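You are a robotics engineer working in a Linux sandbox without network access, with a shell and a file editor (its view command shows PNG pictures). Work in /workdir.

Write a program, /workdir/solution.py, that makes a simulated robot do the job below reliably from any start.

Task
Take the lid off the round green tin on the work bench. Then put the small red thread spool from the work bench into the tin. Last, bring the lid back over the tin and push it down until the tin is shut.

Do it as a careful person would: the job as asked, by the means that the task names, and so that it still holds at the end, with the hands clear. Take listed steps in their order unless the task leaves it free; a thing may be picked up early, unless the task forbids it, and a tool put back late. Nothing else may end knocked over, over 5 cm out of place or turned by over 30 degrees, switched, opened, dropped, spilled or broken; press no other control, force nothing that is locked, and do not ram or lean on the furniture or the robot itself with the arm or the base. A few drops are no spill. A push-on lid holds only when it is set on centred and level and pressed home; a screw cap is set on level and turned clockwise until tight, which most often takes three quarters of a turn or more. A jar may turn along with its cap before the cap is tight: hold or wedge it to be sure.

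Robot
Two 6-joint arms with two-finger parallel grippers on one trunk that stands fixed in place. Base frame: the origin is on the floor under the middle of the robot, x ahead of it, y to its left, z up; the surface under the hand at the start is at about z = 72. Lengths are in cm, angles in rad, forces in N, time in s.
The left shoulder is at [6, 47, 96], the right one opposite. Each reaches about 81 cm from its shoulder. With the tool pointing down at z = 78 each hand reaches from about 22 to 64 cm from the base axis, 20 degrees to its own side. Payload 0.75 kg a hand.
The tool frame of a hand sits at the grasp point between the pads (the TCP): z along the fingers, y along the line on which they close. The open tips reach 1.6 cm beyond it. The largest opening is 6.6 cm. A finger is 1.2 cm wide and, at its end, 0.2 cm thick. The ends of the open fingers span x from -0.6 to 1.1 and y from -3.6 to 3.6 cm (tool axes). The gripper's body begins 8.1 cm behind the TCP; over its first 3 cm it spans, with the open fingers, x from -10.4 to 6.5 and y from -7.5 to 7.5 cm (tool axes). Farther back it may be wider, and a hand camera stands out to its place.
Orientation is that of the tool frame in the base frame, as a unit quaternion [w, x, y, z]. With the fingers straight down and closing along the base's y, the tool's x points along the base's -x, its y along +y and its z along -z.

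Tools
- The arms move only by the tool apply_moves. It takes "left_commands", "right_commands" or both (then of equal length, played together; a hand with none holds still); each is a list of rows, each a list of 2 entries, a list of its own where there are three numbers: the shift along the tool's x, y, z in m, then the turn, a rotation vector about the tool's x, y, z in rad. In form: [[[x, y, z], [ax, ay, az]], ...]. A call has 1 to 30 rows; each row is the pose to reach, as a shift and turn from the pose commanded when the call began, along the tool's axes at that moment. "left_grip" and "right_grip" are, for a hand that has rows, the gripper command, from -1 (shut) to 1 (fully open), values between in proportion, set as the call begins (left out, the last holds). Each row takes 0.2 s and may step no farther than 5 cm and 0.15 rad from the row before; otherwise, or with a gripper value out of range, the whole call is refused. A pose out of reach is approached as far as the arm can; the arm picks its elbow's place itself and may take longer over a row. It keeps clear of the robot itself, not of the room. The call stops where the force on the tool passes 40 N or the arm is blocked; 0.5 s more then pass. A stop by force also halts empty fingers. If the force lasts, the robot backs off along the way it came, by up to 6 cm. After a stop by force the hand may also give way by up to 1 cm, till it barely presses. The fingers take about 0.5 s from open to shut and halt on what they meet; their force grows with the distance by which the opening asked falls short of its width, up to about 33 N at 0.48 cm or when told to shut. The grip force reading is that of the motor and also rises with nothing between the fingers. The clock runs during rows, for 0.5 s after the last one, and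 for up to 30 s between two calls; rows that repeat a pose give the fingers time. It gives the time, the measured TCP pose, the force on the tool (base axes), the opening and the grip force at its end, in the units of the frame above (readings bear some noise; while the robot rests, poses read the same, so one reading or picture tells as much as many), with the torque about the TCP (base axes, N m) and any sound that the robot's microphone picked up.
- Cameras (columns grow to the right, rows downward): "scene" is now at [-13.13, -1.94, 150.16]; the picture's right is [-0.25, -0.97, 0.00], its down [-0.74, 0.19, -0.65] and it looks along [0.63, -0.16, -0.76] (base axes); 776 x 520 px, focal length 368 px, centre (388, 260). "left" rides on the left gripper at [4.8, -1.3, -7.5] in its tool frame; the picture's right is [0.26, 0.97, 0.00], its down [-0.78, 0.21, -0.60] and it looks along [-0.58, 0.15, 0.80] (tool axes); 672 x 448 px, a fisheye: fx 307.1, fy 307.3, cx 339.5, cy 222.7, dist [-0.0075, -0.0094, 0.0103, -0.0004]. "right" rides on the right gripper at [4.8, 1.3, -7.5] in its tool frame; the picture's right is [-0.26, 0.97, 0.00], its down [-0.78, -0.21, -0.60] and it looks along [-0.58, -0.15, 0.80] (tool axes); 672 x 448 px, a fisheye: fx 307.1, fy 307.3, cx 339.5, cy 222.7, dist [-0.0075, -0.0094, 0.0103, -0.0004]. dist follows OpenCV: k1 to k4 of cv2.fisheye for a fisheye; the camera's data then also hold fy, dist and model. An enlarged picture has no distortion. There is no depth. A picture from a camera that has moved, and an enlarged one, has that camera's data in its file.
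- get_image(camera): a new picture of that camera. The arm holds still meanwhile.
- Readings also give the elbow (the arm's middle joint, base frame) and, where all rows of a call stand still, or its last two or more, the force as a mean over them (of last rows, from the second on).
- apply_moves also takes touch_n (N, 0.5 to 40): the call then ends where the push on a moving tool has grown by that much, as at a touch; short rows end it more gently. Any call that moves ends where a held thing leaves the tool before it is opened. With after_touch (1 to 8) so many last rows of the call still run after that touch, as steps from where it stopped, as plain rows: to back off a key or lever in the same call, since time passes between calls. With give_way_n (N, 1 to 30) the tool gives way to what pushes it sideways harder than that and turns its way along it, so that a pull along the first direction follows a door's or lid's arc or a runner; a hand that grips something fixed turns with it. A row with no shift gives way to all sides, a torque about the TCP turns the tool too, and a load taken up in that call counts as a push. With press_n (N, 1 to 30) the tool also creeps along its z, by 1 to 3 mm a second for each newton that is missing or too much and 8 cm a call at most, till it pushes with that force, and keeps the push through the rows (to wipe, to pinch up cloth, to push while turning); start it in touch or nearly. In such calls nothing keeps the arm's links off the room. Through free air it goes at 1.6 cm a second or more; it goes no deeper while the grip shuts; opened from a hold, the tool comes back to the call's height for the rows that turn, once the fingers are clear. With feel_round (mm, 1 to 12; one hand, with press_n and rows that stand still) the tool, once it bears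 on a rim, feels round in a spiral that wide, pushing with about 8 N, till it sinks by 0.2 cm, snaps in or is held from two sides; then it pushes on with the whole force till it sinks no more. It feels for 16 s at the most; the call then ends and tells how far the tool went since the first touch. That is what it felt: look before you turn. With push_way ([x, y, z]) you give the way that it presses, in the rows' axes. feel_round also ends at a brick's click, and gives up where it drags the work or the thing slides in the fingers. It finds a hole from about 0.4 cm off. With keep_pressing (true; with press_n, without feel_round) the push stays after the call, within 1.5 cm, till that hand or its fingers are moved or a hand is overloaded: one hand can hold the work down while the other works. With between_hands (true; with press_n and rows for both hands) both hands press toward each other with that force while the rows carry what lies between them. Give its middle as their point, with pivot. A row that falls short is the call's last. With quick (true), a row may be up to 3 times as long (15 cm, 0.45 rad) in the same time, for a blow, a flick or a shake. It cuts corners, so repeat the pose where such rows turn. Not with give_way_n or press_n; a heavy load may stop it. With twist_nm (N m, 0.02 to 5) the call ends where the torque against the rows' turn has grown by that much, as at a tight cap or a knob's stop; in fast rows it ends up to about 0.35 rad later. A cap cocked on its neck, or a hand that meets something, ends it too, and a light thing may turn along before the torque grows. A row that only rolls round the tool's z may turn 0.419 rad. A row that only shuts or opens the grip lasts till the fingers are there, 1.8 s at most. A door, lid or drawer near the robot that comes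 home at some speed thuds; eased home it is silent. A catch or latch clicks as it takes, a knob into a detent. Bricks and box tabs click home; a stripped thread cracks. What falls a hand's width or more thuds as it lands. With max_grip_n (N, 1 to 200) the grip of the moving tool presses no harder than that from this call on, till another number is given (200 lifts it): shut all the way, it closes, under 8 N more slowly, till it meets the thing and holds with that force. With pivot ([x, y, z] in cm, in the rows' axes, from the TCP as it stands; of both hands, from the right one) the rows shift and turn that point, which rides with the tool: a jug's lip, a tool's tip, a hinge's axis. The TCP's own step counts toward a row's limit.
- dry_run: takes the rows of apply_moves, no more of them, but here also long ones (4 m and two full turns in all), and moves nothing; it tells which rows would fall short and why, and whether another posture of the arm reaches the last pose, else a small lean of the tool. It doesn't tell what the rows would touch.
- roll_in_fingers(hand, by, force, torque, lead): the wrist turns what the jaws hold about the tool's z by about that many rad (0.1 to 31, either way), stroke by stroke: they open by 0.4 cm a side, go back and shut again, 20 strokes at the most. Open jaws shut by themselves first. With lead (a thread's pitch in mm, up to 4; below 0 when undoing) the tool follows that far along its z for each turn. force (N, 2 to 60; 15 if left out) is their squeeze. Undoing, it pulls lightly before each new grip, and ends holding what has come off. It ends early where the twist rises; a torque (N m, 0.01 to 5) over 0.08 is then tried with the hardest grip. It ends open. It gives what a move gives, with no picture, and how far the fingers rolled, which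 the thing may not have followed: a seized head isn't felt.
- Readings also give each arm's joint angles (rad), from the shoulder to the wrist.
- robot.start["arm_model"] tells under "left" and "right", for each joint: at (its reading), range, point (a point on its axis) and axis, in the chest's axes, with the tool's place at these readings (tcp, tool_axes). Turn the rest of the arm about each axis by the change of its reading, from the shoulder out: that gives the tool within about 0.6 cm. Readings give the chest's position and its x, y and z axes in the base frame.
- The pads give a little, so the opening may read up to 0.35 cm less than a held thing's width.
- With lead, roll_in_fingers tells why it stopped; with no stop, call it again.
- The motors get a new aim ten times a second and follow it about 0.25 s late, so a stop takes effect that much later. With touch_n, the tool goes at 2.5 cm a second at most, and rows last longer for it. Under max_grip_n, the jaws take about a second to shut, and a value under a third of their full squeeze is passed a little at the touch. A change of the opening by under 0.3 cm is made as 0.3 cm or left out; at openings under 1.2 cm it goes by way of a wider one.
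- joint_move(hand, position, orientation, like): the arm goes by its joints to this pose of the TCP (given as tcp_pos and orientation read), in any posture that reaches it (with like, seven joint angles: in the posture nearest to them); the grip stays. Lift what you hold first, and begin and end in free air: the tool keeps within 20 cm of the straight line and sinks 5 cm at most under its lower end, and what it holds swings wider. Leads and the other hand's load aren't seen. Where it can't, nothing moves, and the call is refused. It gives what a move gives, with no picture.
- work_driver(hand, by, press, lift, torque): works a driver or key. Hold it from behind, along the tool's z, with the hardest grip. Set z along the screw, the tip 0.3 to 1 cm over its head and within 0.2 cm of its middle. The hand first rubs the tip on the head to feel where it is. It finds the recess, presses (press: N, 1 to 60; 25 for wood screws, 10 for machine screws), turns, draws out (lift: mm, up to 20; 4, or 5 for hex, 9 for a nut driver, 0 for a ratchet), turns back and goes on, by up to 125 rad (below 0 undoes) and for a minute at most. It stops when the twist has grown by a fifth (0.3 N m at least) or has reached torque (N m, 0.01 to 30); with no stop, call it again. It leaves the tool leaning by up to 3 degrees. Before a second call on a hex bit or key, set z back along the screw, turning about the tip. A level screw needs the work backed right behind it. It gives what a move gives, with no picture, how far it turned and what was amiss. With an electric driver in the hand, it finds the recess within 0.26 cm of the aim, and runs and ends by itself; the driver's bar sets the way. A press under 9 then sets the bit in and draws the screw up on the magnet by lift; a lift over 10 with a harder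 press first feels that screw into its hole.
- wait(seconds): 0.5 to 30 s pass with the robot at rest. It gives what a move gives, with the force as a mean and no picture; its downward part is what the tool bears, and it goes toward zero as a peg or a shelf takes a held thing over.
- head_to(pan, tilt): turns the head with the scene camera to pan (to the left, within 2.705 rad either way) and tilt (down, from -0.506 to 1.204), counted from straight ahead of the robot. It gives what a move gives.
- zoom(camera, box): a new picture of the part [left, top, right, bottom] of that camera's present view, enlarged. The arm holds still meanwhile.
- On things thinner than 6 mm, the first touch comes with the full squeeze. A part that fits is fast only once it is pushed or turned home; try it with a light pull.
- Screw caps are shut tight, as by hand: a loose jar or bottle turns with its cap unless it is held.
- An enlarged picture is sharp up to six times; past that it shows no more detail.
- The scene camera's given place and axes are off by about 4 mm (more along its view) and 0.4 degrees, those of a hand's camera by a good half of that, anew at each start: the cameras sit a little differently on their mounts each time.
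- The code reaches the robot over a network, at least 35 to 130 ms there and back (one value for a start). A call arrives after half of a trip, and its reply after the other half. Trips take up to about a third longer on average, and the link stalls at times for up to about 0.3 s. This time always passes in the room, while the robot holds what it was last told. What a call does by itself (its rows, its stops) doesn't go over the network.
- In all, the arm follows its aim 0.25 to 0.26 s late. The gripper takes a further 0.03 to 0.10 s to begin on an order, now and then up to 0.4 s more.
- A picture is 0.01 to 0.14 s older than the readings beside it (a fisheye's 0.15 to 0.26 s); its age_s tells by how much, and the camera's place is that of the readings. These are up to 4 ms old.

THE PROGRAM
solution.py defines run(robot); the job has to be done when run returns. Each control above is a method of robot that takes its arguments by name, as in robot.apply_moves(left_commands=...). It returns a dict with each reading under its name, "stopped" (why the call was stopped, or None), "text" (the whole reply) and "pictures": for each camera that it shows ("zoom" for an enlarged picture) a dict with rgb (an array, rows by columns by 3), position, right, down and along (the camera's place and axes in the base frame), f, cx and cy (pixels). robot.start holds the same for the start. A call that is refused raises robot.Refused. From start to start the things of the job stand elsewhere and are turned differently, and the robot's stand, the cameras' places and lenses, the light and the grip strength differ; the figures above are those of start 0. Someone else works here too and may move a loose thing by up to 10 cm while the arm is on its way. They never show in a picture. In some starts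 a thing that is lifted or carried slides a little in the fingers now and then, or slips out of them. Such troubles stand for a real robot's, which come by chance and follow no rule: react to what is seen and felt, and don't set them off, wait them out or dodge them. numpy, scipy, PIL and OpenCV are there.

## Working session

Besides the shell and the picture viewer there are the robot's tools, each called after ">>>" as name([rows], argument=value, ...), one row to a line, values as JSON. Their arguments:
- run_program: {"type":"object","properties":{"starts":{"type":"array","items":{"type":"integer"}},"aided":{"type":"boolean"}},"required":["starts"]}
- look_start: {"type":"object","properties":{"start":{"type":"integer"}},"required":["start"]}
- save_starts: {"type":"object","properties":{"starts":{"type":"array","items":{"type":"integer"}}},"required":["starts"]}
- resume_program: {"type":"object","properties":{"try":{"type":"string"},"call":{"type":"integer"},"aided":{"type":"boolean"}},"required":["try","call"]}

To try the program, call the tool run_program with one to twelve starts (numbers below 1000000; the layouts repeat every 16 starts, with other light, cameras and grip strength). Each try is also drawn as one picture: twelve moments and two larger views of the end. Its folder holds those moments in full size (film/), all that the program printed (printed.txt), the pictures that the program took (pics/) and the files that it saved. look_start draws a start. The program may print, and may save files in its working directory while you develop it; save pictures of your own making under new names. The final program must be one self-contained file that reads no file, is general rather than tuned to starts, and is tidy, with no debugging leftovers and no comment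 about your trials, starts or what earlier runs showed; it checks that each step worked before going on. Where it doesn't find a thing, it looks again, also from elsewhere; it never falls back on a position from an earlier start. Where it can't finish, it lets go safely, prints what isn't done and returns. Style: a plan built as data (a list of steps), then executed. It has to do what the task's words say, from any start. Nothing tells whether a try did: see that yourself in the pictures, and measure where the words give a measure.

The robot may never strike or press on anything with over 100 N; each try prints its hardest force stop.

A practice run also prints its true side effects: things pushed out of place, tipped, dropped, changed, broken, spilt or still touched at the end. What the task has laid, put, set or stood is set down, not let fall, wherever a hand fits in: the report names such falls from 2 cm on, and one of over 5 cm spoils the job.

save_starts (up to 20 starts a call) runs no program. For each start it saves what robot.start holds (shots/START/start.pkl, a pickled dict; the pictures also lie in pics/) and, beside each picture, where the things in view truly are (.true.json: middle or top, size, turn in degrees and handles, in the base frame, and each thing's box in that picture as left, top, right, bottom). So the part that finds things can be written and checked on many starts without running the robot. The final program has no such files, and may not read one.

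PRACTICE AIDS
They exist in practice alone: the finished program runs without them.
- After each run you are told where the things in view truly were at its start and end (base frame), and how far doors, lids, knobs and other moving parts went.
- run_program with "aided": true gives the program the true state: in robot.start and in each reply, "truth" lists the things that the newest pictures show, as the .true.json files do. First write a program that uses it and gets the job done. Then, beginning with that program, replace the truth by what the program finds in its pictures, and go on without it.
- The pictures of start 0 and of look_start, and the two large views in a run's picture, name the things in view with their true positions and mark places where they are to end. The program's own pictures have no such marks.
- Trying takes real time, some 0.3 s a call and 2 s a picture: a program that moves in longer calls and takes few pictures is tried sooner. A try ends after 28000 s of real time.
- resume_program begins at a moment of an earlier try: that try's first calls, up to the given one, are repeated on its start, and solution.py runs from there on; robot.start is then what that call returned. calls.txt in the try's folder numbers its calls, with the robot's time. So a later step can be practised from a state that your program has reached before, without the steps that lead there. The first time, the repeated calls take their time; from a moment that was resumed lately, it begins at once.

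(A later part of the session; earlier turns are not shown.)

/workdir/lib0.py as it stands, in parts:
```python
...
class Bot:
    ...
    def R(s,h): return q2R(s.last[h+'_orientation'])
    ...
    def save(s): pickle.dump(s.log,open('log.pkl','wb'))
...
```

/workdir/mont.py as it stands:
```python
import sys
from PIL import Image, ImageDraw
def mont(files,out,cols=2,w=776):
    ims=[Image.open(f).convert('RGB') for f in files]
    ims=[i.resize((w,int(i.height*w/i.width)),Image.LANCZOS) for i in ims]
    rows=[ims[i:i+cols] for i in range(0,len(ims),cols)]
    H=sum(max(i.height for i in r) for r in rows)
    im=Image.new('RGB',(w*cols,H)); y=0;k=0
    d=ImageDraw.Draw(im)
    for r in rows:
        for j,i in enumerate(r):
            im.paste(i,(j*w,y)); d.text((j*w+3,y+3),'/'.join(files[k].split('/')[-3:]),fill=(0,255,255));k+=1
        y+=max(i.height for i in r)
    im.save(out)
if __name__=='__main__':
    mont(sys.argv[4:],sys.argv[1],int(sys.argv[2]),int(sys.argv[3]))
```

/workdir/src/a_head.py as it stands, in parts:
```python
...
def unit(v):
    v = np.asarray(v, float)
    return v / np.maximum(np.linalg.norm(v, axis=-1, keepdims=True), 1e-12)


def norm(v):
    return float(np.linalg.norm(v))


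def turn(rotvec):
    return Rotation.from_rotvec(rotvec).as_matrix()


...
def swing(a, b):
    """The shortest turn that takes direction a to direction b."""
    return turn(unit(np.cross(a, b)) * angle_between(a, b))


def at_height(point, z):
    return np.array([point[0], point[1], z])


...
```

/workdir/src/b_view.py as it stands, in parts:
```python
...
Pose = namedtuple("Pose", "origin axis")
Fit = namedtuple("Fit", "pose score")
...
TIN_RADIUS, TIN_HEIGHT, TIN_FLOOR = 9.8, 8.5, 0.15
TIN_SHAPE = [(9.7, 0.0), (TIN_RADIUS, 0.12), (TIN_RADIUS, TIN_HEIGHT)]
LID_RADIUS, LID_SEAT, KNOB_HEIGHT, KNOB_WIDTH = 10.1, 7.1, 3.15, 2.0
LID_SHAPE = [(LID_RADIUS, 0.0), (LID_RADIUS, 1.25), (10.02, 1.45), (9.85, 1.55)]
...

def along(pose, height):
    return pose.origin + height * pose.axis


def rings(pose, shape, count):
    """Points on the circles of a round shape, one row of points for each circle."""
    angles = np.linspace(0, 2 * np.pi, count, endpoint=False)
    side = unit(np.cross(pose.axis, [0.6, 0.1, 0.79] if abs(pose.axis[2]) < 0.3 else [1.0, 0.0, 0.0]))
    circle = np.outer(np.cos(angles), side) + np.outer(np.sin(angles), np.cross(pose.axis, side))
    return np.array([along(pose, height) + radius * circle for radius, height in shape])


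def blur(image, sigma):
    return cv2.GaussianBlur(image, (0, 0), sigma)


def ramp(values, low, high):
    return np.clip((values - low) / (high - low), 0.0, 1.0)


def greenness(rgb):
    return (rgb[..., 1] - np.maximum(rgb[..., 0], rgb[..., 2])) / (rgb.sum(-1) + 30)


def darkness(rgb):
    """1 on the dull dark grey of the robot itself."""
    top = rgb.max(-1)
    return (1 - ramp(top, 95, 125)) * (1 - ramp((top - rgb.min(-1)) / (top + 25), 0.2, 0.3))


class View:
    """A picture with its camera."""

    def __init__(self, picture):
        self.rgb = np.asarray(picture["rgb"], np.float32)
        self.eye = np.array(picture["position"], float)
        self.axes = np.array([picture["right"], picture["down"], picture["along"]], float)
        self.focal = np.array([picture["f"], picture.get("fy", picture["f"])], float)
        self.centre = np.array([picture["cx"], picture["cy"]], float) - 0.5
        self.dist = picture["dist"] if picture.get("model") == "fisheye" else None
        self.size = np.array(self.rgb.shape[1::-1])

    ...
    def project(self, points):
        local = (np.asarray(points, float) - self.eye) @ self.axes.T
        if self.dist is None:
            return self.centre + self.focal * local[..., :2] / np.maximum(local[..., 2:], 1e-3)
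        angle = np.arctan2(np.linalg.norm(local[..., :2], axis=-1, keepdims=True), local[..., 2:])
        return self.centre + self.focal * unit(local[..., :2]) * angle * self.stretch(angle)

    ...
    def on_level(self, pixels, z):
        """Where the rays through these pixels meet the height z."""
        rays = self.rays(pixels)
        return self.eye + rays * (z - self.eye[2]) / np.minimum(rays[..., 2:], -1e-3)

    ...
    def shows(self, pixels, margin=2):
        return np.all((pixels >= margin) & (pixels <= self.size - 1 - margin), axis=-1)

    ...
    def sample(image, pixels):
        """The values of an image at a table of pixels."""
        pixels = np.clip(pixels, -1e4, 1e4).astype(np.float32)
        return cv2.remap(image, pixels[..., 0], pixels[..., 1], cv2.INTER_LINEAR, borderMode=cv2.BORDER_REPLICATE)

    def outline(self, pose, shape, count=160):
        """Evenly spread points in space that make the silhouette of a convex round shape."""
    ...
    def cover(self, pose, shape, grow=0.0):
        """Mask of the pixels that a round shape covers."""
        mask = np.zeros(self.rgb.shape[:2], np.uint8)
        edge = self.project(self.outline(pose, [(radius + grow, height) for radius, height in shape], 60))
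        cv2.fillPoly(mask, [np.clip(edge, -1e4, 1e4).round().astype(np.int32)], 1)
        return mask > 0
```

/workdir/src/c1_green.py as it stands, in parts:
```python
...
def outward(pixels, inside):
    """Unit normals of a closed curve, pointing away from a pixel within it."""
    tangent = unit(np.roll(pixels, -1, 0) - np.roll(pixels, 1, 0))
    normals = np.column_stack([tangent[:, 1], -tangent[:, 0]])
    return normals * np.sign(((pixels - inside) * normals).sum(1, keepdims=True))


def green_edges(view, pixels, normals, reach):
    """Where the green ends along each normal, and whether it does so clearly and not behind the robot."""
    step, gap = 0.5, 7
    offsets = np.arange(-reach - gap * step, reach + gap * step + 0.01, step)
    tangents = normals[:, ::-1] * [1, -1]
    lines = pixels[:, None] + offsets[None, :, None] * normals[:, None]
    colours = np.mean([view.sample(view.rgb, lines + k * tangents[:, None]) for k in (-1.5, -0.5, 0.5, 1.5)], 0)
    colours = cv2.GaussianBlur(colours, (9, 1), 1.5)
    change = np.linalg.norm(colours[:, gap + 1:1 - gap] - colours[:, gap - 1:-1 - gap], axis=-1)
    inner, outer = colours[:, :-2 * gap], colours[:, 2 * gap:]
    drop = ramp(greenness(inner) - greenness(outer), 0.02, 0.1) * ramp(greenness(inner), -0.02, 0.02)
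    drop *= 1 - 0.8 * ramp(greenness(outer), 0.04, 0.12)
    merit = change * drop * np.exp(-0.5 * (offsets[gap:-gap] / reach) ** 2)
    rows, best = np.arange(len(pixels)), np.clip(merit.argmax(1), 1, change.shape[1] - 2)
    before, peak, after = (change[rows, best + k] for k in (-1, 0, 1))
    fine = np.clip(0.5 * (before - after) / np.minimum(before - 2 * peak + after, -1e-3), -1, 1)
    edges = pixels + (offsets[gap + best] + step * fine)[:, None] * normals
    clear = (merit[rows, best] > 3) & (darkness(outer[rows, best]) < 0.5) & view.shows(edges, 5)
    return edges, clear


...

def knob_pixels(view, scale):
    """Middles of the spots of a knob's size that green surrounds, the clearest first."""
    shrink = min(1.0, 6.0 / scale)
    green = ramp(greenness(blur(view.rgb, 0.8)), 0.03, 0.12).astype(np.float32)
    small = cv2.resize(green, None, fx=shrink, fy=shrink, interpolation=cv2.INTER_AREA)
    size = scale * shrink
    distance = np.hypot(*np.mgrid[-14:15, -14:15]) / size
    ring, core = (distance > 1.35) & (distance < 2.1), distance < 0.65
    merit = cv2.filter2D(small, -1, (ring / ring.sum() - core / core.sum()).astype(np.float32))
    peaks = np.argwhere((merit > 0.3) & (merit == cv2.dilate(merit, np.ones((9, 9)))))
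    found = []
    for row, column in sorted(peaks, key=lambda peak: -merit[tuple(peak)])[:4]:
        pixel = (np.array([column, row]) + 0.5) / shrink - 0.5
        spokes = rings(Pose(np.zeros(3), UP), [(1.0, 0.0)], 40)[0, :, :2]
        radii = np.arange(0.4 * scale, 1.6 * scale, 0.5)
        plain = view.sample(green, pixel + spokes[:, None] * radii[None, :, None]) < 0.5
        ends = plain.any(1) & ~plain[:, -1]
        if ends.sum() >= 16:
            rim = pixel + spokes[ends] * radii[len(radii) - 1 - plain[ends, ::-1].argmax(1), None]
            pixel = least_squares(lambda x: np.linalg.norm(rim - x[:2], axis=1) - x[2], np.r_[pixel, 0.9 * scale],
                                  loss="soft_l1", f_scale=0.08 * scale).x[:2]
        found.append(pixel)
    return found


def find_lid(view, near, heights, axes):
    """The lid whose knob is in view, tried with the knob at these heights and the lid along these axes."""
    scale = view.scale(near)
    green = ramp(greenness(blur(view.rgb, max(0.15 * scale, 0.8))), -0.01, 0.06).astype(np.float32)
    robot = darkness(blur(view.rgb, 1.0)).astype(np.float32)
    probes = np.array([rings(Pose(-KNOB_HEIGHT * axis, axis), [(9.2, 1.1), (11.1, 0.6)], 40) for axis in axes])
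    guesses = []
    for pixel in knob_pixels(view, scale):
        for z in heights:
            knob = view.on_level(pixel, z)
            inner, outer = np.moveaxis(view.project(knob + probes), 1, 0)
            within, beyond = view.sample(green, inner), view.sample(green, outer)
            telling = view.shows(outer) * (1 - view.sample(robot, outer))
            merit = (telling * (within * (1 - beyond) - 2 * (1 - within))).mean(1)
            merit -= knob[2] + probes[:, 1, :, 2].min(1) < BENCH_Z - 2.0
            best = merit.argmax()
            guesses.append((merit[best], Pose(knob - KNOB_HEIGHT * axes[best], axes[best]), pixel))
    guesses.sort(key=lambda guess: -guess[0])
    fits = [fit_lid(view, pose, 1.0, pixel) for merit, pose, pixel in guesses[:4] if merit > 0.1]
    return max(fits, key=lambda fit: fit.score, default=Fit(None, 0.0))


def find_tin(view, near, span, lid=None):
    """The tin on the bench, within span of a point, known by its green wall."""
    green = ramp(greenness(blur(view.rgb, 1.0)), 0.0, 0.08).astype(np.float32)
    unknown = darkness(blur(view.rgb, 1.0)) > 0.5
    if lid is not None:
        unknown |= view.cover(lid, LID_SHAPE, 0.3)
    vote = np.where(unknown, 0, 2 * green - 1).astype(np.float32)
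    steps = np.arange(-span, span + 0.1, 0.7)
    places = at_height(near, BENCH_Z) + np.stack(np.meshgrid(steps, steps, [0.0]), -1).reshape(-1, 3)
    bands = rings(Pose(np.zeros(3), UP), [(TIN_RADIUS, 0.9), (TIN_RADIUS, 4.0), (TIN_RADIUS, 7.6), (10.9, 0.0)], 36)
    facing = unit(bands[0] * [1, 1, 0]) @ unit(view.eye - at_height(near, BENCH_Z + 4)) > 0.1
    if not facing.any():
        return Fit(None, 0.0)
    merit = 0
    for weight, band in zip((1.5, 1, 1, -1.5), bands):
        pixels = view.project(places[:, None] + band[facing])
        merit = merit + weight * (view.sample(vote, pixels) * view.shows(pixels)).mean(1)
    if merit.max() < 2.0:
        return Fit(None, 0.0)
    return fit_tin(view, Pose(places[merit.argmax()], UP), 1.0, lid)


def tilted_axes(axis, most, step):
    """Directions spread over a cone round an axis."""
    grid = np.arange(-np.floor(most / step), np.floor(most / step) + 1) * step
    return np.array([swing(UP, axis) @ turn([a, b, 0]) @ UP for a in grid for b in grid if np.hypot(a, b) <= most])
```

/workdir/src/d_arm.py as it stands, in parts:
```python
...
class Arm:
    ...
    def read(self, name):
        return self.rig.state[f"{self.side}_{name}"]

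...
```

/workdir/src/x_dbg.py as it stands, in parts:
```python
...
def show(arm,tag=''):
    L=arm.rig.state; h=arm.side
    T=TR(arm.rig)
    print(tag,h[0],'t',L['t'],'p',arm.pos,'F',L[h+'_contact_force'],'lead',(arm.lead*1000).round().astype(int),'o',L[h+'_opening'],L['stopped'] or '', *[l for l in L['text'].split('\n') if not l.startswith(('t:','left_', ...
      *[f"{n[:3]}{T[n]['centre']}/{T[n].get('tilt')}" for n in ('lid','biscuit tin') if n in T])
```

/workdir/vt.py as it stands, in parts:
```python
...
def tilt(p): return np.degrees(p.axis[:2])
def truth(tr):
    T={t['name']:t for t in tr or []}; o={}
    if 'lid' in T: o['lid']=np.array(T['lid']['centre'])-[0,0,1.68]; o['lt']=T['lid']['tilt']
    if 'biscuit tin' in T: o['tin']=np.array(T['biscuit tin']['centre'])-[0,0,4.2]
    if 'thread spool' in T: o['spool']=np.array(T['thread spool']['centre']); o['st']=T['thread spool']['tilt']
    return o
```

View /tmp/m.png

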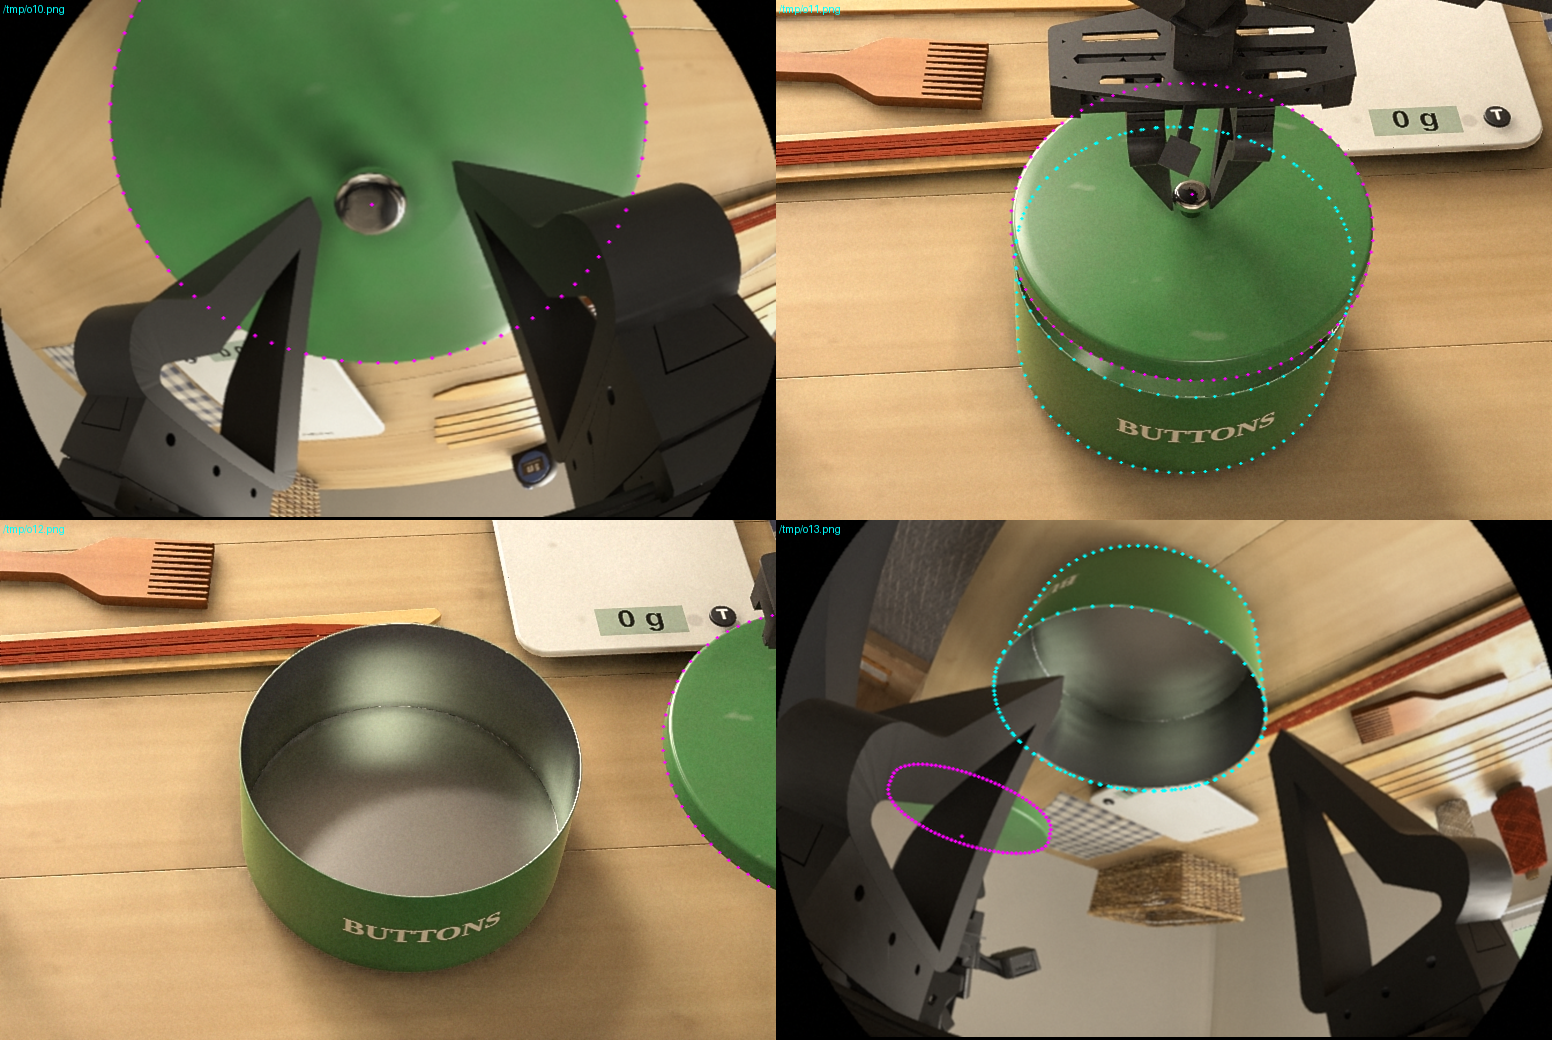

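```bash
cd /workdir; cat > src/c2_spool.py <<'E'

# ---------------------------------------------------------------- finding the spool

def redness(rgb):
    return (rgb[..., 0] - rgb[..., 1:].max(-1)) / (rgb.sum(-1) + 30)


def close_up(view, point, half=4.6, scale=7.0):
    """A small undistorted view aimed at a point, with so many pixels for a centimetre there."""
    distance, size = norm(point - view.eye), int(2 * half * scale)
    right, down, ahead = view.axes @ swing(view.axes[2], unit(point - view.eye)).T
    offsets = (np.arange(size) + 0.5 - size / 2) / scale
    pixels = view.project(point + offsets[None, :, None] * right + offsets[:, None, None] * down)
    rgb = view.sample(blur(view.rgb, max(0.4 * view.scale(point) / scale, 0.3)), pixels)
    return View(dict(rgb=rgb * view.shows(pixels)[..., None], position=view.eye, right=right, down=down, along=ahead,
                     f=scale * distance, cx=size / 2, cy=size / 2))


def draw_spool(view, pose, grid, softness):
    """How much of each pixel is thread and how much is flange, for a spool with its middle at the origin."""
    if pose.axis @ (view.eye - pose.origin) < 0:
        pose = Pose(pose.origin, -pose.axis)
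    end, core = SPOOL_HEIGHT / 2, SPOOL_HEIGHT / 2 - FLANGE
    circles = view.project(rings(pose, [(SPOOL_RADIUS, -end + 0.1), (SPOOL_RADIUS, -core), (THREAD_RADIUS, -core),
                                        (THREAD_RADIUS, core), (SPOOL_RADIUS, core), (SPOOL_RADIUS, end - 0.1)], 32))
    way = circles[-1].mean(0) - circles[0].mean(0)
    angles = np.arctan2(way[1], way[0]) + np.linspace(0, 2 * np.pi, 20, endpoint=False)
    normals = np.array([np.cos(angles), np.sin(angles)], np.float32)
    heights = normals.T @ grid
    bounds = (circles.reshape(3, -1, 2) @ normals).max(1).astype(np.float32)
    far, thread, near = (0.5 - 0.5 * np.tanh((heights - bound[:, None]).max(0) / softness) for bound in bounds)
    return thread * (1 - near), near + far * (1 - thread) * (1 - near)


def fit_spool(view, guesses, rise, tip):
    """The best fit from several poses that share a place; rise and tip say how far height and tilt may be off."""
    view = close_up(view, guesses[0].origin)
    rgb = view.rgb.reshape(-1, 3)
    grid = np.indices(view.rgb.shape[:2])[::-1].reshape(2, -1).astype(np.float32)
    red = ramp(redness(rgb), 0.12, 0.36)
    white = ramp(rgb.min(1) / (rgb.max(1) + 10), 0.55, 0.8) * ramp(rgb.max(1), 90, 140)
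    seen = 1 - darkness(rgb)
    ground = np.average(white, weights=seen + 1e-6)

    def refine(guess, softness, steps, x):
        across = unit(np.cross(guess.axis, [0.0, 0.0, 1.0] if abs(guess.axis[2]) < 0.7 else [1.0, 0.0, 0.0]))
        pivots = np.array([across, np.cross(guess.axis, across)])
        stiffness = np.array([0.05, 0.05, 1 / rise, 0.1 / tip, 0.1 / tip if abs(guess.axis[2]) > 0.7 else 0.05])

        def pose_at(x):
            return Pose(guess.origin + x[:3], turn(0.1 * x[3:] @ pivots) @ guess.axis)

        def misses(x):
            thread, flange = draw_spool(view, pose_at(x), grid, softness)
            pale = flange + ground * (1 - flange - thread)
            return np.r_[seen * (thread - red), 0.8 * seen * (pale - white), 1.5 * stiffness * x]

        for _ in range(steps):
            miss = misses(x)
            slope = np.array([(misses(x + 0.03 * way) - miss) / 0.03 for way in np.eye(5)])
            x = x - np.clip(np.linalg.solve(slope @ slope.T + 0.5 * np.eye(5), slope @ miss), -0.8, 0.8)
        return norm(misses(x)), x, pose_at(x)

    rough = [(*refine(guess, 2.5, 4, np.zeros(5)), guess) for guess in guesses]
    _, _, pose = min((refine(guess, 1.0, 6, x) for _, x, _, guess in sorted(rough, key=lambda r: r[0])[:2]),
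                     key=lambda result: result[0])
    thread, flange = draw_spool(view, pose, grid, 1.0)
    halo = sum(draw_spool(view, pose, grid, 5.0)) > 0.1
    overlap = (seen * halo * np.minimum(thread, red)).sum() / ((seen * halo * np.maximum(thread, red)).sum() + 5)
    paleness = (seen * flange * white).sum() / ((seen * flange).sum() + 5)
    return Fit(pose, float(overlap * min(1.0, paleness / 0.55)))


def resting_spools(view, pixel, floor):
    """The ways in which a spool may stand or lie on a level, its thread seen at a pixel."""
    upright = Pose(at_height(view.on_level(pixel, floor + 1.3), floor + SPOOL_HEIGHT / 2), UP)
    middle = view.on_level(pixel, floor + SPOOL_RADIUS)
    return [upright] + [Pose(middle, np.array([np.cos(a), np.sin(a), 0.0])) for a in np.arange(4) * np.pi / 4]


def find_spool(view, near, span, rise, tip):
    """The red blob within span of a point that looks most like the spool."""
    red, blobs = redness(blur(view.rgb, 0.8)), []
    for level in (0.2, 0.3, 0.4, 0.48):
        _, _, stats, middles = cv2.connectedComponentsWithStats((red > level).astype(np.uint8))
        for (_, _, width, height, area), pixel in zip(stats[1:], middles[1:]):
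            place = view.on_level(pixel, BENCH_Z + 1.4)
            scale = view.scale(place)
            likely = 0.5 < area / scale ** 2 < 16 and max(width, height) < 6 * scale and norm((place - near)[:2]) < span
            if likely and all(norm(pixel - other) > scale for _, other in blobs):
                column, row = pixel.round().astype(int)
                around = view.rgb[max(row - int(3 * scale), 0):row + int(3 * scale) + 1,
                                  max(column - int(3 * scale), 0):column + int(3 * scale) + 1]
                pale = np.mean(around.min(-1) > 0.7 * around.max(-1) + 5)
                blobs.append((red[row, column] + min(pale, 0.1) * 3, pixel))
    best = Fit(None, 0.0)
    for _, pixel in sorted(blobs, key=lambda blob: -blob[0])[:6]:
        fit = fit_spool(view, resting_spools(view, pixel, BENCH_Z), rise, tip)
        if fit.score > best.score:
            best = fit
        if best.score > 0.7:
            break
    return best

E
cat > t2.py <<'E'
from vt import *
def ov(v,f,name):
    c=close_up(v,f.pose.origin,4.6,28); g=np.indices(c.rgb.shape[:2])[::-1].reshape(2,-1).astype(np.float32)
    th,fl=draw_spool(c,f.pose,g,0.7); im=c.rgb.copy(); n=im.shape[0]
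    im[(np.abs(fl-.5)<.35).reshape(n,n)]=(0,0,255); im[(np.abs(th-.5)<.35).reshape(n,n)]=(0,255,0)
    Image.fromarray(im.astype(np.uint8)).save(name); return name
if __name__=='__main__':
  fs=[]
  for run in ('008_start6','008_start13'):
    for i,(tag,p,st,tr) in enumerate(pickle.load(open(f'runs/{run}/log.pkl','rb'))):
        T=truth(tr); v=View(p); t0=time.time()
        if tag=='spool':
            hand=v.dist is not None
            f=find_spool(v,T['spool'],12,1.0 if hand else 0.02,0.08 if hand else 0.01)
            print(run,i,hand,round(f.score,2),f.pose and (f.pose.origin-T['spool'],tilt(f.pose)),round(time.time()-t0,1)); fs.append(ov(v,f,f'/tmp/s{len(fs)}.png'))
        if tag=='open':
            green = ramp(greenness(blur(v.rgb, 1.0)), 0.0, 0.08)
            print(T['tin'], find_tin(v,T['tin'],3)); Image.fromarray(np.dstack([green*255,darkness(v.rgb)*255,green*0]).astype(np.uint8)).save('/tmp/g.png')
  for s in range(16):
    d=pickle.load(open(f'shots/{s}/start.pkl','rb')); T=truth(json.load(open(f'shots/{s}/pics/000_scene.true.json'))['things'])
    v=View(d['pictures']['scene']); t0=time.time(); f=find_spool(v,np.array([42,0,72]),50,0.02,0.01)
    print(s,round(f.score,2),f.pose and (f.pose.origin-T['spool'],tilt(f.pose)),round(time.time()-t0,1))
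    if s<5: fs.append(ov(v,f,f'/tmp/s{len(fs)}.png'))
  mont.mont(fs+['/tmp/g.png'],'/tmp/m.png',6,256)
E
python3 t2.py | sed 's/array//g'
```

```text
008_start6 1 True 0.0 None 0.0Traceback (most recent call last):
  File "/workdir/t2.py", line 15, in <module>
    print(run,i,hand,round(f.score,2),f.pose and (f.pose.origin-T['spool'],tilt(f.pose)),round(time.time()-t0,1)); fs.append(ov(v,f,f'/tmp/s{len(fs)}.png'))
                                                                                                                             ~~^^^^^^^^^^^^^^^^^^^^^^^^^^^^
  File "/workdir/t2.py", line 3, in ov
    c=close_up(v,f.pose.origin,4.6,28); g=np.indices(c.rgb.shape[:2])[::-1].reshape(2,-1).astype(np.float32)
                 ^^^^^^^^^^^^^
AttributeError: 'NoneType' object has no attribute 'origin'
```

View /tmp/m.png

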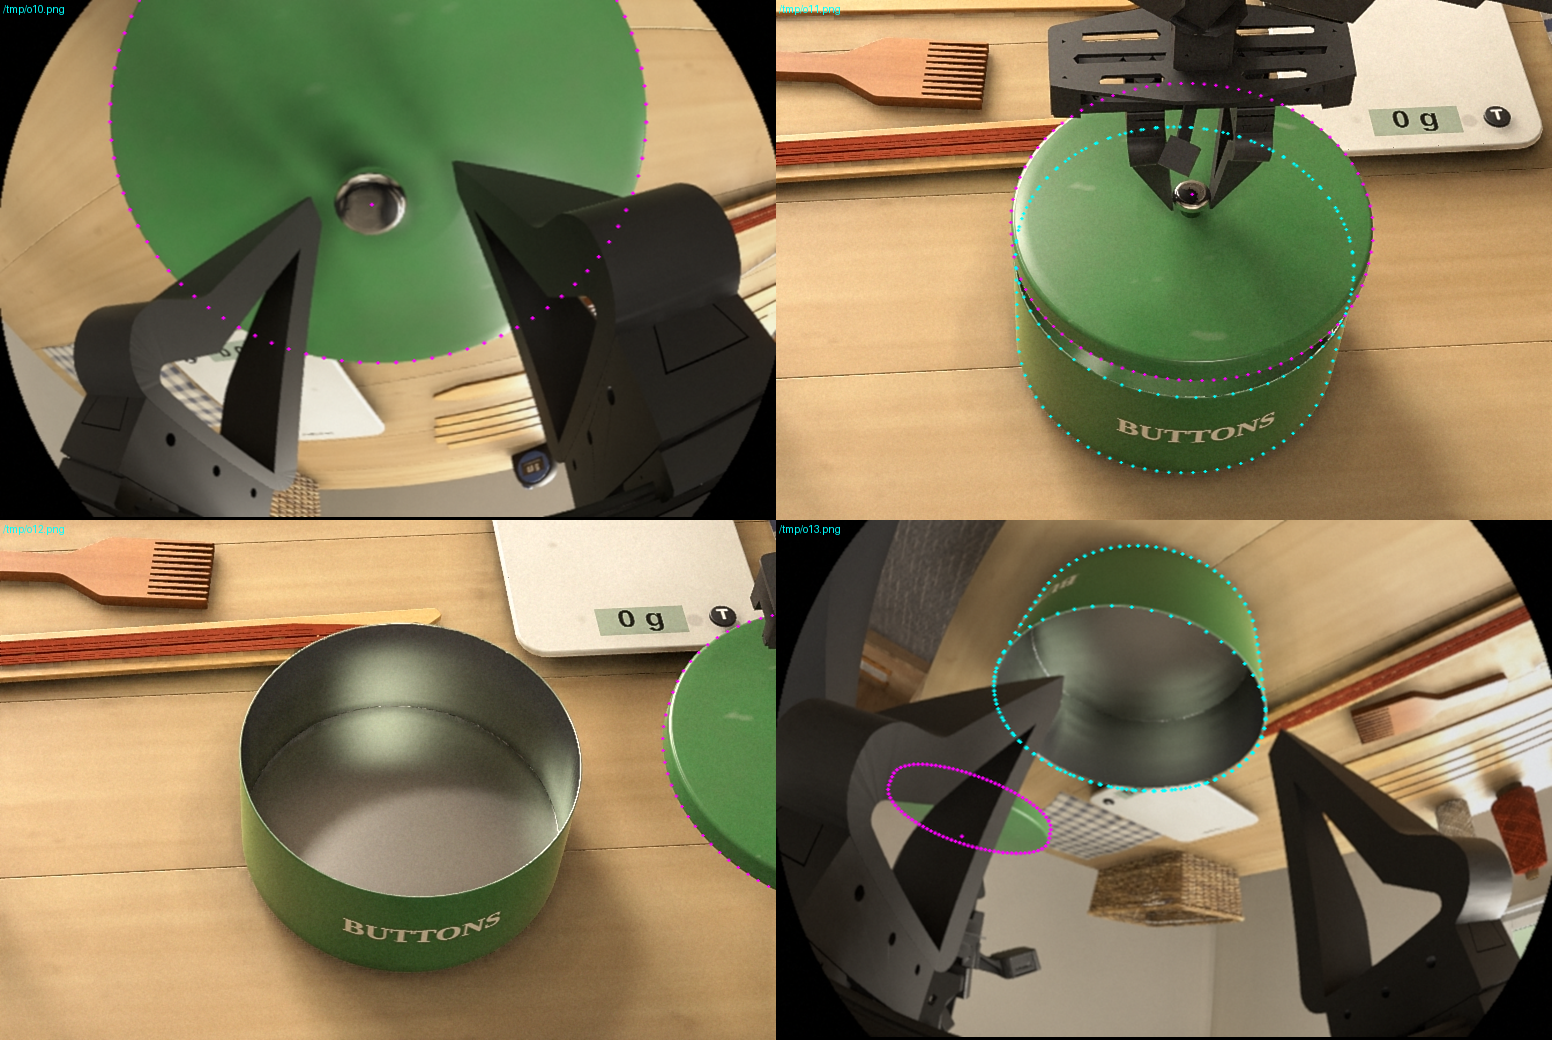

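```bash
cd /workdir; cat > t3.py <<'E'
from vt import *
L=pickle.load(open('runs/008_start6/log.pkl','rb'))
tag,p,st,tr=L[1]; v=View(p); T=truth(tr); print(T, v.project(T['spool']))
red=redness(blur(v.rgb,.8)); u=v.project(T['spool']).astype(int)
print((red[u[1]-30:u[1]+20:3,u[0]-20:u[0]+20:3]*100).astype(int))
tag,p,st,tr=L[12]; v=View(p); T=truth(tr); print(T)
b=rings(Pose(T['tin'],UP),[(9.8,.9),(9.8,4),(9.8,7.6),(10.9,0)],12)
print(v.sample(greenness(v.rgb),v.project(b))); print(v.sample(darkness(v.rgb),v.project(b)))
E
python3 t3.py
```

```text
{'lid': array([39.5 , -7.4 , 79.12]), 'lt': 0, 'tin': array([39.5, -7.4, 72. ]), 'spool': array([35.7, 19.2, 74.1]), 'st': 0} [344.74  89.71]
[[ 8  8  8  7  7  7  6  6  6  6  6  6  6  6]
 [ 8  8  8  7  7  7  6  6  6  6  6  6  6  6]
 [ 8  7  7  7  6  5  5  5  5  6  6  6  6  6]
 [ 8  7  6  6  9 13 12  9  5  4  6  6  6  6]
 [ 7  6 10 17 20 18 18 17 16  8  4  5  6  6]
 [ 6 11 16  9  5  3  3  3  5 10  6  4  6  6]
 [ 7 10  4  1  1  1  1  1  1  1  3  3  6  7]
 [ 5  3  1  1  1  1  1  0  0  0  0  1  5  8]
 [ 2  1  1  1  1  1  0  0  0  0  0  0  3  7]
 [ 1  1  1  1  0  0  0  0  0  0  0  0  0  5]
 [ 1  1  1  1  0  0  1  0  0  0  0  0  0  3]
 [ 1  1  1  0  0  6 14  3  0  0  0  0  0  2]
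 [ 1  1  1  0  0  5 12  3  0  0  0  0  0  3]
 [ 1  1  0  0  0  0  1  0  0  0  0  0  0  4]
 [ 1  0  0  0  0  0  0  0  0  0  0  0  1  5]
 [ 3  1  0  0  0  0  0  0  0  0  0  0  3  7]
 [ 6  2  0  0  0  0  0  0  0  0  0  3  6  7]]
{'lid': array([ 36.3 , -31.4 ,  82.92]), 'lt': 1, 'tin': array([39.1, -7.7, 72. ]), 'spool': array([35.7, 19.2, 74.1]), 'st': 0}
[[-0.07 -0.07 -0.09  0.11  0.09  0.02 -0.    0.   -0.01  0.01 -0.01 -0.03]
 [-0.07 -0.01  0.04 -0.03 -0.03  0.04  0.01 -0.01 -0.    0.01 -0.01 -0.02]
 [-0.07  0.    0.05  0.12  0.14 -0.    0.01 -0.03 -0.02 -0.03 -0.02 -0.07]
 [-0.07 -0.07 -0.08 -0.07 -0.09 -0.08 -0.04 -0.01 -0.    0.01 -0.01 -0.07]]
[[0.   0.   0.   0.   0.   0.   0.   0.87 1.   0.   0.92 0.8 ]
 [0.   0.   0.   0.01 0.   0.   0.   0.9  1.   0.   1.   1.  ]
 [0.   0.   0.   0.   0.   0.   0.52 1.   1.   1.   0.52 0.  ]
 [0.   0.   0.   0.   0.   0.   0.   1.   1.   0.   0.73 0.  ]]
```

>>> save_starts(starts=[16,17,18,19,20,21,22,23,24,25,26,27,28,29,30,31,32,33,34,35])

```text
shots/16: start.pkl, pics/000_scene.true.json, pics/000_right.true.json, pics/000_left.true.json
shots/17: start.pkl, pics/000_scene.true.json, pics/000_right.true.json, pics/000_left.true.json
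shots/18: start.pkl, pics/000_scene.true.json, pics/000_right.true.json, pics/000_left.true.json
shots/19: start.pkl, pics/000_scene.true.json, pics/000_right.true.json, pics/000_left.true.json
shots/20: start.pkl, pics/000_scene.true.json, pics/000_right.true.json, pics/000_left.true.json
shots/21: start.pkl, pics/000_scene.true.json, pics/000_right.true.json, pics/000_left.true.json
shots/22: start.pkl, pics/000_scene.true.json, pics/000_right.true.json, pics/000_left.true.json
shots/23: start.pkl, pics/000_scene.true.json, pics/000_right.true.json, pics/000_left.true.json
shots/24: start.pkl, pics/000_scene.true.json, pics/000_right.true.json, pics/000_left.true.json
shots/25: start.pkl, pics/000_scene.true.json, pics/000_right.true.json, pics/000_left.true.json
shots/26: start.pkl, pics/000_scene.true.json, pics/000_right.true.json, pics/000_left.true.json
shots/27: start.pkl, pics/000_scene.true.json, pics/000_right.true.json, pics/000_left.true.json
shots/28: start.pkl, pics/000_scene.true.json, pics/000_right.true.json, pics/000_left.true.json
shots/29: start.pkl, pics/000_scene.true.json, pics/000_right.true.json, pics/000_left.true.json
shots/30: start.pkl, pics/000_scene.true.json, pics/000_right.true.json, pics/000_left.true.json
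shots/31: start.pkl, pics/000_scene.true.json, pics/000_right.true.json, pics/000_left.true.json
shots/32: start.pkl, pics/000_scene.true.json, pics/000_right.true.json, pics/000_left.true.json
shots/33: start.pkl, pics/000_scene.true.json, pics/000_right.true.json, pics/000_left.true.json
shots/34: start.pkl, pics/000_scene.true.json, pics/000_right.true.json, pics/000_left.true.json
shots/35: start.pkl, pics/000_scene.true.json, pics/000_right.true.json, pics/000_left.true.json
```

```bash
cd /workdir; cat > t3.py <<'E'
from vt import *
for s in range(0,36,1):
    d=pickle.load(open(f'shots/{s}/start.pkl','rb')); T=truth(json.load(open(f'shots/{s}/pics/000_scene.true.json'))['things'])
    o=[]
    for c in ('scene','left','right'):
        v=View(d['pictures'][c]); r=v.rgb.reshape(-1,3)[::7]; sat=(r[:,0]-r[:,2])/(r[:,0]+1)
        w=r[(r[:,0]>130)&(r[:,0]<250)&(r[:,0]>r[:,1])&(sat>0.36)&(sat<0.62)]
        o.append(np.median(w/w[:,1:2],0)[[0,2]])
    v=View(d['pictures']['scene'])
    b=v.sample(v.rgb,v.project(rings(Pose(T['tin'],UP),[(9.8,2.0)],12)))[0][[1,2,3,4,5]]
    print(s,*o,'wall',*b.astype(int)[[0,1,2]], 'lid',v.sample(v.rgb,v.project(np.array([[T['lid']+[-5,0,1.7]]])))[0,0].astype(int))
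E
python3 t3.py | awk 'NR%2==1'
```

```text
0 [1.27 0.68] [1.25 0.69] [1.24 0.69] wall [127 112  63] [67 79 39] [53 79 35] lid [103 141  84]
2 [1.26 0.67] [1.3  0.66] [1.27 0.68] wall [111 104  57] [58 74 34] [45 69 30] lid [100 140  82]
4 [1.18 0.7 ] [1.17 0.7 ] [1.2  0.71] wall [99 96 56] [53 74 37] [47 76 37] lid [ 75 121  70]
6 [1.25 0.69] [1.21 0.71] [1.21 0.7 ] wall [195 167 120] [70 78 35] [49 72 31] lid [ 96 142  78]
8 [1.2 0.7] [1.19 0.72] [1.17 0.72] wall [ 92 105  59] [65 96 50] [59 98 48] lid [ 92 149  87]
10 [1.26 0.68] [1.23 0.71] [1.23 0.7 ] wall [119 110  66] [60 77 36] [46 71 33] lid [ 83 123  71]
12 [1.21 0.71] [1.21 0.73] [1.2  0.72] wall [ 97 102  58] [ 72 107  55] [ 75 122  63] lid [103 160  99]
14 [1.2  0.69] [1.2  0.69] [1.2  0.67] wall [100 105  55] [59 81 38] [48 77 35] lid [ 82 129  71]
16 [1.19 0.71] [1.19 0.71] [1.17 0.72] wall [101 100  59] [54 76 40] [49 81 40] lid [ 84 129  82]
18 [1.27 0.7 ] [1.2  0.73] [1.16 0.72] wall [185 159 114] [117 111  63] [ 95 105  53] lid [131 184 111]
20 [1.23 0.7 ] [1.19 0.72] [1.2  0.72] wall [102 104  58] [63 85 42] [56 85 40] lid [ 94 144  84]
22 [1.23 0.69] [1.26 0.7 ] [1.23 0.7 ] wall [173 151 110] [78 87 43] [ 69 101  48] lid [ 94 146  80]
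24 [1.22 0.71] [1.2  0.73] [1.24 0.72] wall [89 98 56] [59 80 42] [56 88 43] lid [ 86 136  81]
26 [1.22 0.69] [1.21 0.7 ] [1.22 0.7 ] wall [101 112  61] [ 70 102  49] [ 72 107  49] lid [106 162  92]
28 [1.2  0.68] [1.17 0.7 ] [1.19 0.72] wall [193 170 123] [135 124  83] [ 96 100  58] lid [110 166  96]
30 [1.21 0.7 ] [1.21 0.71] [1.22 0.68] wall [91 90 51] [51 71 33] [46 74 34] lid [ 80 124  70]
32 [1.23 0.73] [1.24 0.7 ] [1.2  0.72] wall [109 104  64] [64 75 40] [54 70 35] lid [102 149  96]
34 [1.23 0.68] [1.26 0.67] [1.22 0.67] wall [136 121  81] [54 62 29] [37 54 22] lid [ 89 130  75]
```

```bash
cd /workdir; python3 - <<'E'
import re
s=open('src/b_view.py').read()
s=s.replace('''    return (rgb[..., 1] - np.maximum(rgb[..., 0], rgb[..., 2])) / (rgb.sum(-1) + 30)
''','''    """About -0.1 on wood, 0 on grey and 0.3 on the green paint."""
    return np.minimum(1.1 * rgb[..., 1] - rgb[..., 0], 0.92 * rgb[..., 1] - rgb[..., 2]) / (rgb[..., 1] + 15)


def greyness(rgb):
    """About -0.1 on wood and paint, and 0.2 on bare steel."""
    return rgb[..., 2] / (rgb[..., :2].max(-1) + 1) - 0.68


def redness(rgb):
    """About 0.07 on wood and 0.5 on the thread."""
    return (rgb[..., 0] - rgb[..., 1:].max(-1)) / (rgb.sum(-1) + 30)
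''')
s=s.replace('''class View:
''','''def balanced(rgb):
    """The picture without its colour cast, going by the wood in it."""
    rgb = np.asarray(rgb, np.float32)
    some = rgb[::3, ::3].reshape(-1, 3)
    warmth = 1 - some[:, 2] / (some[:, 0] + 1)
    wood = some[(some[:, 0] > 130) & (some[:, 0] < 250) & (some[:, 0] > some[:, 1]) & (np.abs(warmth - 0.48) < 0.14)]
    if len(wood) < 0.03 * len(some):
        return rgb
    return rgb * np.clip(WOOD / np.median(wood / wood[:, 1:2], 0), 0.9, 1.1).astype(np.float32)


class View:
''')
s=s.replace('''

def along(''','''WOOD = np.array([1.2, 1.0, 0.7])


def along(''',1)
s=s.replace('''        self.rgb = np.asarray(picture["rgb"], np.float32)
''','''        self.rgb = balanced(picture["rgb"]) if balance else picture["rgb"]
''').replace('def __init__(self, picture):','def __init__(self, picture, balance=True):')
open('src/b_view.py','w').write(s)

s=open('src/c1_green.py').read()
a=s.index('def green_edges'); b=s.index('def knob_pixels')
s=s[:a]+'''def find_edges(view, pixels, normals, steel, reach):
    """Where the green (or the steel) ends along each normal, and whether it does so clearly and in the open."""
    step, gap = 0.5, 7
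    offsets = np.arange(-reach - gap * step, reach + gap * step + 0.01, step)
    tangents = normals[:, ::-1] * [1, -1]
    lines = pixels[:, None] + offsets[None, :, None] * normals[:, None]
    colours = np.mean([view.sample(view.rgb, lines + k * tangents[:, None]) for k in (-1.5, -0.5, 0.5, 1.5)], 0)
    colours = cv2.GaussianBlur(colours, (9, 1), 1.5)
    change = np.linalg.norm(colours[:, gap + 1:1 - gap] - colours[:, gap - 1:-1 - gap], axis=-1)
    tint = np.where(steel[:, None], greyness(colours), greenness(colours))
    inner, outer = tint[:, :-2 * gap], tint[:, 2 * gap:]
    drop = ramp(inner - outer, 0.04, 0.2) * ramp(inner, -0.02, 0.06) * (1 - 0.8 * ramp(outer, 0.1, 0.25))
    merit = change * drop * np.exp(-0.5 * (offsets[gap:-gap] / reach) ** 2)
    rows, best = np.arange(len(pixels)), np.clip(merit.argmax(1), 1, change.shape[1] - 2)
    before, peak, after = (change[rows, best + k] for k in (-1, 0, 1))
    fine = np.clip(0.5 * (before - after) / np.minimum(before - 2 * peak + after, -1e-3), -1, 1)
    edges = pixels + (offsets[gap + best] + step * fine)[:, None] * normals
    clear = (merit[rows, best] > 3) & (darkness(colours[rows, best + 2 * gap]) < 0.5) & view.shows(edges, 5)
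    return edges, clear


def fit_edges(view, pose, edges_of, free, reach, knob=None):
    """Draw a pose onto the edges in a picture. The score is the share of edge points that agree.

    edges_of(pose) gives points in space, their normals in the picture and which of them lie on steel.
    Of x, y, z and two tilts the first `free` are fitted; knob is the pixel at which the lid's knob is seen.
    """
    scale, start = view.scale(pose.origin), pose

    def moved(x):
        x = np.r_[x, np.zeros(6 - free)]
        return pose.origin + x[:3], turn(x[3:] / 10)

    for share in (1.0, 0.6, 0.3, 0.15, 0.0):
        span = max(share * reach * scale, 2.5)
        points, normals, steel = edges_of(pose)
        edges, clear = find_edges(view, view.project(points), normals, steel, span)
        if clear.sum() < 15:
            return Fit(start, 0.0)
        arms, normals, edges = points[clear] - pose.origin, normals[clear], edges[clear]

        def misses(x):
            origin, spin = moved(x)
            miss = ((view.project(origin + arms @ spin.T) - edges) * normals).sum(1)
            if knob is not None:
                miss = np.r_[miss, np.tile(0.3 * (view.project(origin + KNOB_HEIGHT * spin @ pose.axis) - knob), 12)]
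            return np.r_[miss, 0.5 * x]

        x = least_squares(misses, np.zeros(free), loss="cauchy", f_scale=max(0.2 * span, 0.6), max_nfev=15).x
        agree = np.abs(misses(x)[:len(arms)]) < 1.0
        origin, spin = moved(x)
        pose = Pose(origin, spin @ pose.axis)
    return Fit(pose, float(agree.sum() / len(points)))


def fit_lid(view, pose, knob=None, reach=1.0):
    def edges_of(pose):
        points = view.outline(pose, LID_SHAPE, 240)
        return points, outward(view.project(points), view.project(along(pose, 0.7))), np.zeros(len(points), bool)
    return fit_edges(view, pose, edges_of, 5, reach, knob)


def fit_tin(view, pose, free, rim, lid=None, reach=1.0):
    """Fit the foot and the sides of the tin, and its open rim if asked, as far as the lid does not hide them."""
    hidden = np.zeros(view.rgb.shape[:2], np.float32)
    if lid is not None:
        hidden[view.cover(lid, LID_SHAPE, 0.2)] = 1

    def edges_of(pose):
        body, mouth = view.outline(pose, TIN_SHAPE, 240), rings(pose, TIN_SHAPE[-1:], 200)[0]
        points = np.vstack([body, mouth])
        normals = np.vstack([outward(view.project(body), view.project(along(pose, TIN_HEIGHT / 2))),
                             outward(view.project(mouth), view.project(along(pose, TIN_HEIGHT)))])
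        steel = np.arange(len(points)) >= len(body)
        used = np.where(steel, rim, (points - pose.origin) @ pose.axis < LID_SEAT)
        used &= view.sample(hidden, view.project(points)[None])[0] < 0.01
        used |= used.sum() < 30
        return points[used], normals[used], steel[used]
    return fit_edges(view, pose, edges_of, free, reach)


'''+s[b:]
s=s.replace('ramp(greenness(blur(view.rgb, 0.8)), 0.03, 0.12)','ramp(greenness(blur(view.rgb, 0.8)), 0.08, 0.22)')
s=s.replace('max(0.15 * scale, 0.8))), -0.01, 0.06)','max(0.15 * scale, 0.8))), 0.0, 0.12)')
s=s.replace('fit_lid(view, pose, 1.0, pixel)','fit_lid(view, pose, pixel)')
a=s.index('def find_tin'); b=s.index('def tilted_axes')
s=s[:a]+'''def place_of_tin(view, near, span, lid=None):
    """Roughly where the tin stands, within span of a point, going by its green wall; None if it does not show."""
    smooth = blur(view.rgb, 1.0)
    unknown = darkness(smooth) > 0.5
    if lid is not None:
        unknown |= view.cover(lid, LID_SHAPE, 0.3)
    vote = np.where(unknown, 0, 2 * ramp(greenness(smooth), -0.02, 0.1) - 1).astype(np.float32)
    steps = np.arange(-span, span + 0.1, 0.7)
    places = at_height(near, BENCH_Z) + np.stack(np.meshgrid(steps, steps, [0.0]), -1).reshape(-1, 3)
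    facing = np.arctan2(*(view.eye - places)[:, 1::-1].T)[:, None] + np.linspace(-1.15, 1.15, 15)
    spokes = np.stack([np.cos(facing), np.sin(facing), np.zeros_like(facing)], -1)
    merit = 0
    for weight, radius, height in ((1.5, TIN_RADIUS, 1.0), (1, TIN_RADIUS, 2.5), (1, TIN_RADIUS, 6.3), (-1.5, 10.6, 0)):
        pixels = view.project(places[:, None] + radius * spokes + height * UP)
        merit = merit + weight * (view.sample(vote, pixels) * view.shows(pixels)).mean(1)
    return Pose(places[merit.argmax()], UP) if merit.max() > 2.3 else None


'''+s[b:]
open('src/c1_green.py','w').write(s)

s=open('src/c2_spool.py').read()
a=s.index('def redness'); b=s.index('def close_up'); s=s[:a]+s[b:]
s=s.replace('''    return View(dict(rgb=rgb * view.shows(pixels)[..., None], position=view.eye, right=right, down=down, along=ahead,
                     f=scale * distance, cx=size / 2, cy=size / 2))''','''    return View(dict(rgb=rgb * view.shows(pixels)[..., None], position=view.eye, right=right, down=down, along=ahead,
                     f=scale * distance, cx=size / 2, cy=size / 2), balance=False)''')
s=s.replace('(0.2, 0.3, 0.4, 0.48)','(0.15, 0.22, 0.3, 0.4, 0.48)').replace('0.5 < area','0.4 < area').replace('ramp(redness(rgb), 0.12, 0.36)','ramp(redness(rgb), 0.1, 0.32)')
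open('src/c2_spool.py','w').write(s)
E
sed -i 's/^        if tag==.open.:/        if 0:/; s/fs+\[.\/tmp\/g.png.\]/fs+["\/tmp\/fing.png"]/' t2.py
cat > t3.py <<'E'
from vt import *
L=pickle.load(open('runs/008_start6/log.pkl','rb'))
tag,p,st,tr=L[3]; v=View(p); w,x,y,z=st['left_orientation']; R=Rotation.from_quat([x,y,z,w]).as_matrix(); t=np.array(st['left_tcp_pos'])
xs=np.arange(-3,6,1/30); zs=np.arange(-7,3,1/30)
P=t+np.stack([*np.meshgrid(xs,zs),np.full((len(zs),len(xs)),3.3)],-1)[...,[0,2,1]]@R.T
im=np.clip(v.sample(v.rgb,v.project(P))*1.8,0,255).astype(np.uint8)
im[::30]=(0,160,255); im[:,::30]=(0,160,255); im[210]=(255,0,0); im[:,90]=(255,0,0)
Image.fromarray(im).save('/tmp/fing.png')
for run in ('008_start6','008_start13'):
    for i,(tag,p,st,tr) in enumerate(pickle.load(open(f'runs/{run}/log.pkl','rb'))):
        T=truth(tr); v=View(p)
        if tag in('open','hover','tin'):
            lid=fit_lid(v,Pose(T['lid'],UP)).pose if tag=='hover' else None
            g=place_of_tin(v,T['tin']+[1,2,0],8,lid); print(run,tag,g and g.origin-T['tin'],end=' ')
            for free,rim in ((2,False),(2,True),(3,True),(5,True)):
                f=fit_tin(v,g,free,rim,lid); print('|',round(f.score,2),f.pose.origin-T['tin'],tilt(f.pose) if free==5 else '',end='')
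            print()
E
python3 t3.py; python3 t2.py | sed 's/array//g'
```

```text
008_start6 hover [ 0.7 -1.1  0. ] | 0.92 [ 0.11 -0.77  0.  ] | 0.58 [ 0.1  -0.77  0.  ] | 0.56 [ 0.29 -0.81 -0.36] | 0.62 [ 0.17 -0.8   0.09] [-1.4   0.67]
008_start6 open [ 0.7 -1.1  0. ] | 0.91 [ 0.11 -0.77  0.  ] | 0.43 [-0.01 -0.72  0.  ] | 0.83 [ 0.59 -0.86 -0.95] | 0.85 [ 0.73 -0.84 -1.09] [-0.41 -0.11]
008_start6 tin [ 0.7 -0.4  0. ] | 0.95 [ 0.02 -0.19  0.  ] | 0.53 [ 0.03 -0.17  0.  ] | 0.68 [ 0.17 -0.31 -0.47] | 0.69 [ 0.14 -0.33 -0.47] [0.27 0.2 ]
008_start13 hover [ 0.7 -0.4  0. ] | 0.89 [ 0.15 -0.25  0.  ] | 0.63 [ 0.13 -0.26  0.  ] | 0.74 [ 0.36 -0.31 -0.45] | 0.8 [ 0.27 -0.29 -0.12] [-0.65  0.25]
008_start13 open [ 0.7 -0.4  0. ] | 0.86 [ 0.15 -0.27  0.  ] | 0.6 [ 0.11 -0.26  0.  ] | 0.85 [ 0.46 -0.32 -0.6 ] | 0.86 [ 0.52 -0.29 -0.66] [-0.17 -0.32]
008_start13 tin [0.7 0.3 0. ] | 0.74 [0.21 0.43 0.  ] | 0.33 [0.12 0.4  0.  ] | 0.5 [ 0.36  0.17 -0.77] | 0.68 [ 0.57  0.27 -0.98] [-2.01 -2.23]
008_start6 1 True 0.0 None 0.0Traceback (most recent call last):
  File "/workdir/t2.py", line 15, in <module>
    print(run,i,hand,round(f.score,2),f.pose and (f.pose.origin-T['spool'],tilt(f.pose)),round(time.time()-t0,1)); fs.append(ov(v,f,f'/tmp/s{len(fs)}.png'))
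                                                                                                                             ~~^^^^^^^^^^^^^^^^^^^^^^^^^^^^
  File "/workdir/t2.py", line 3, in ov
    c=close_up(v,f.pose.origin,4.6,28); g=np.indices(c.rgb.shape[:2])[::-1].reshape(2,-1).astype(np.float32)
                 ^^^^^^^^^^^^^
AttributeError: 'NoneType' object has no attribute 'origin'
```

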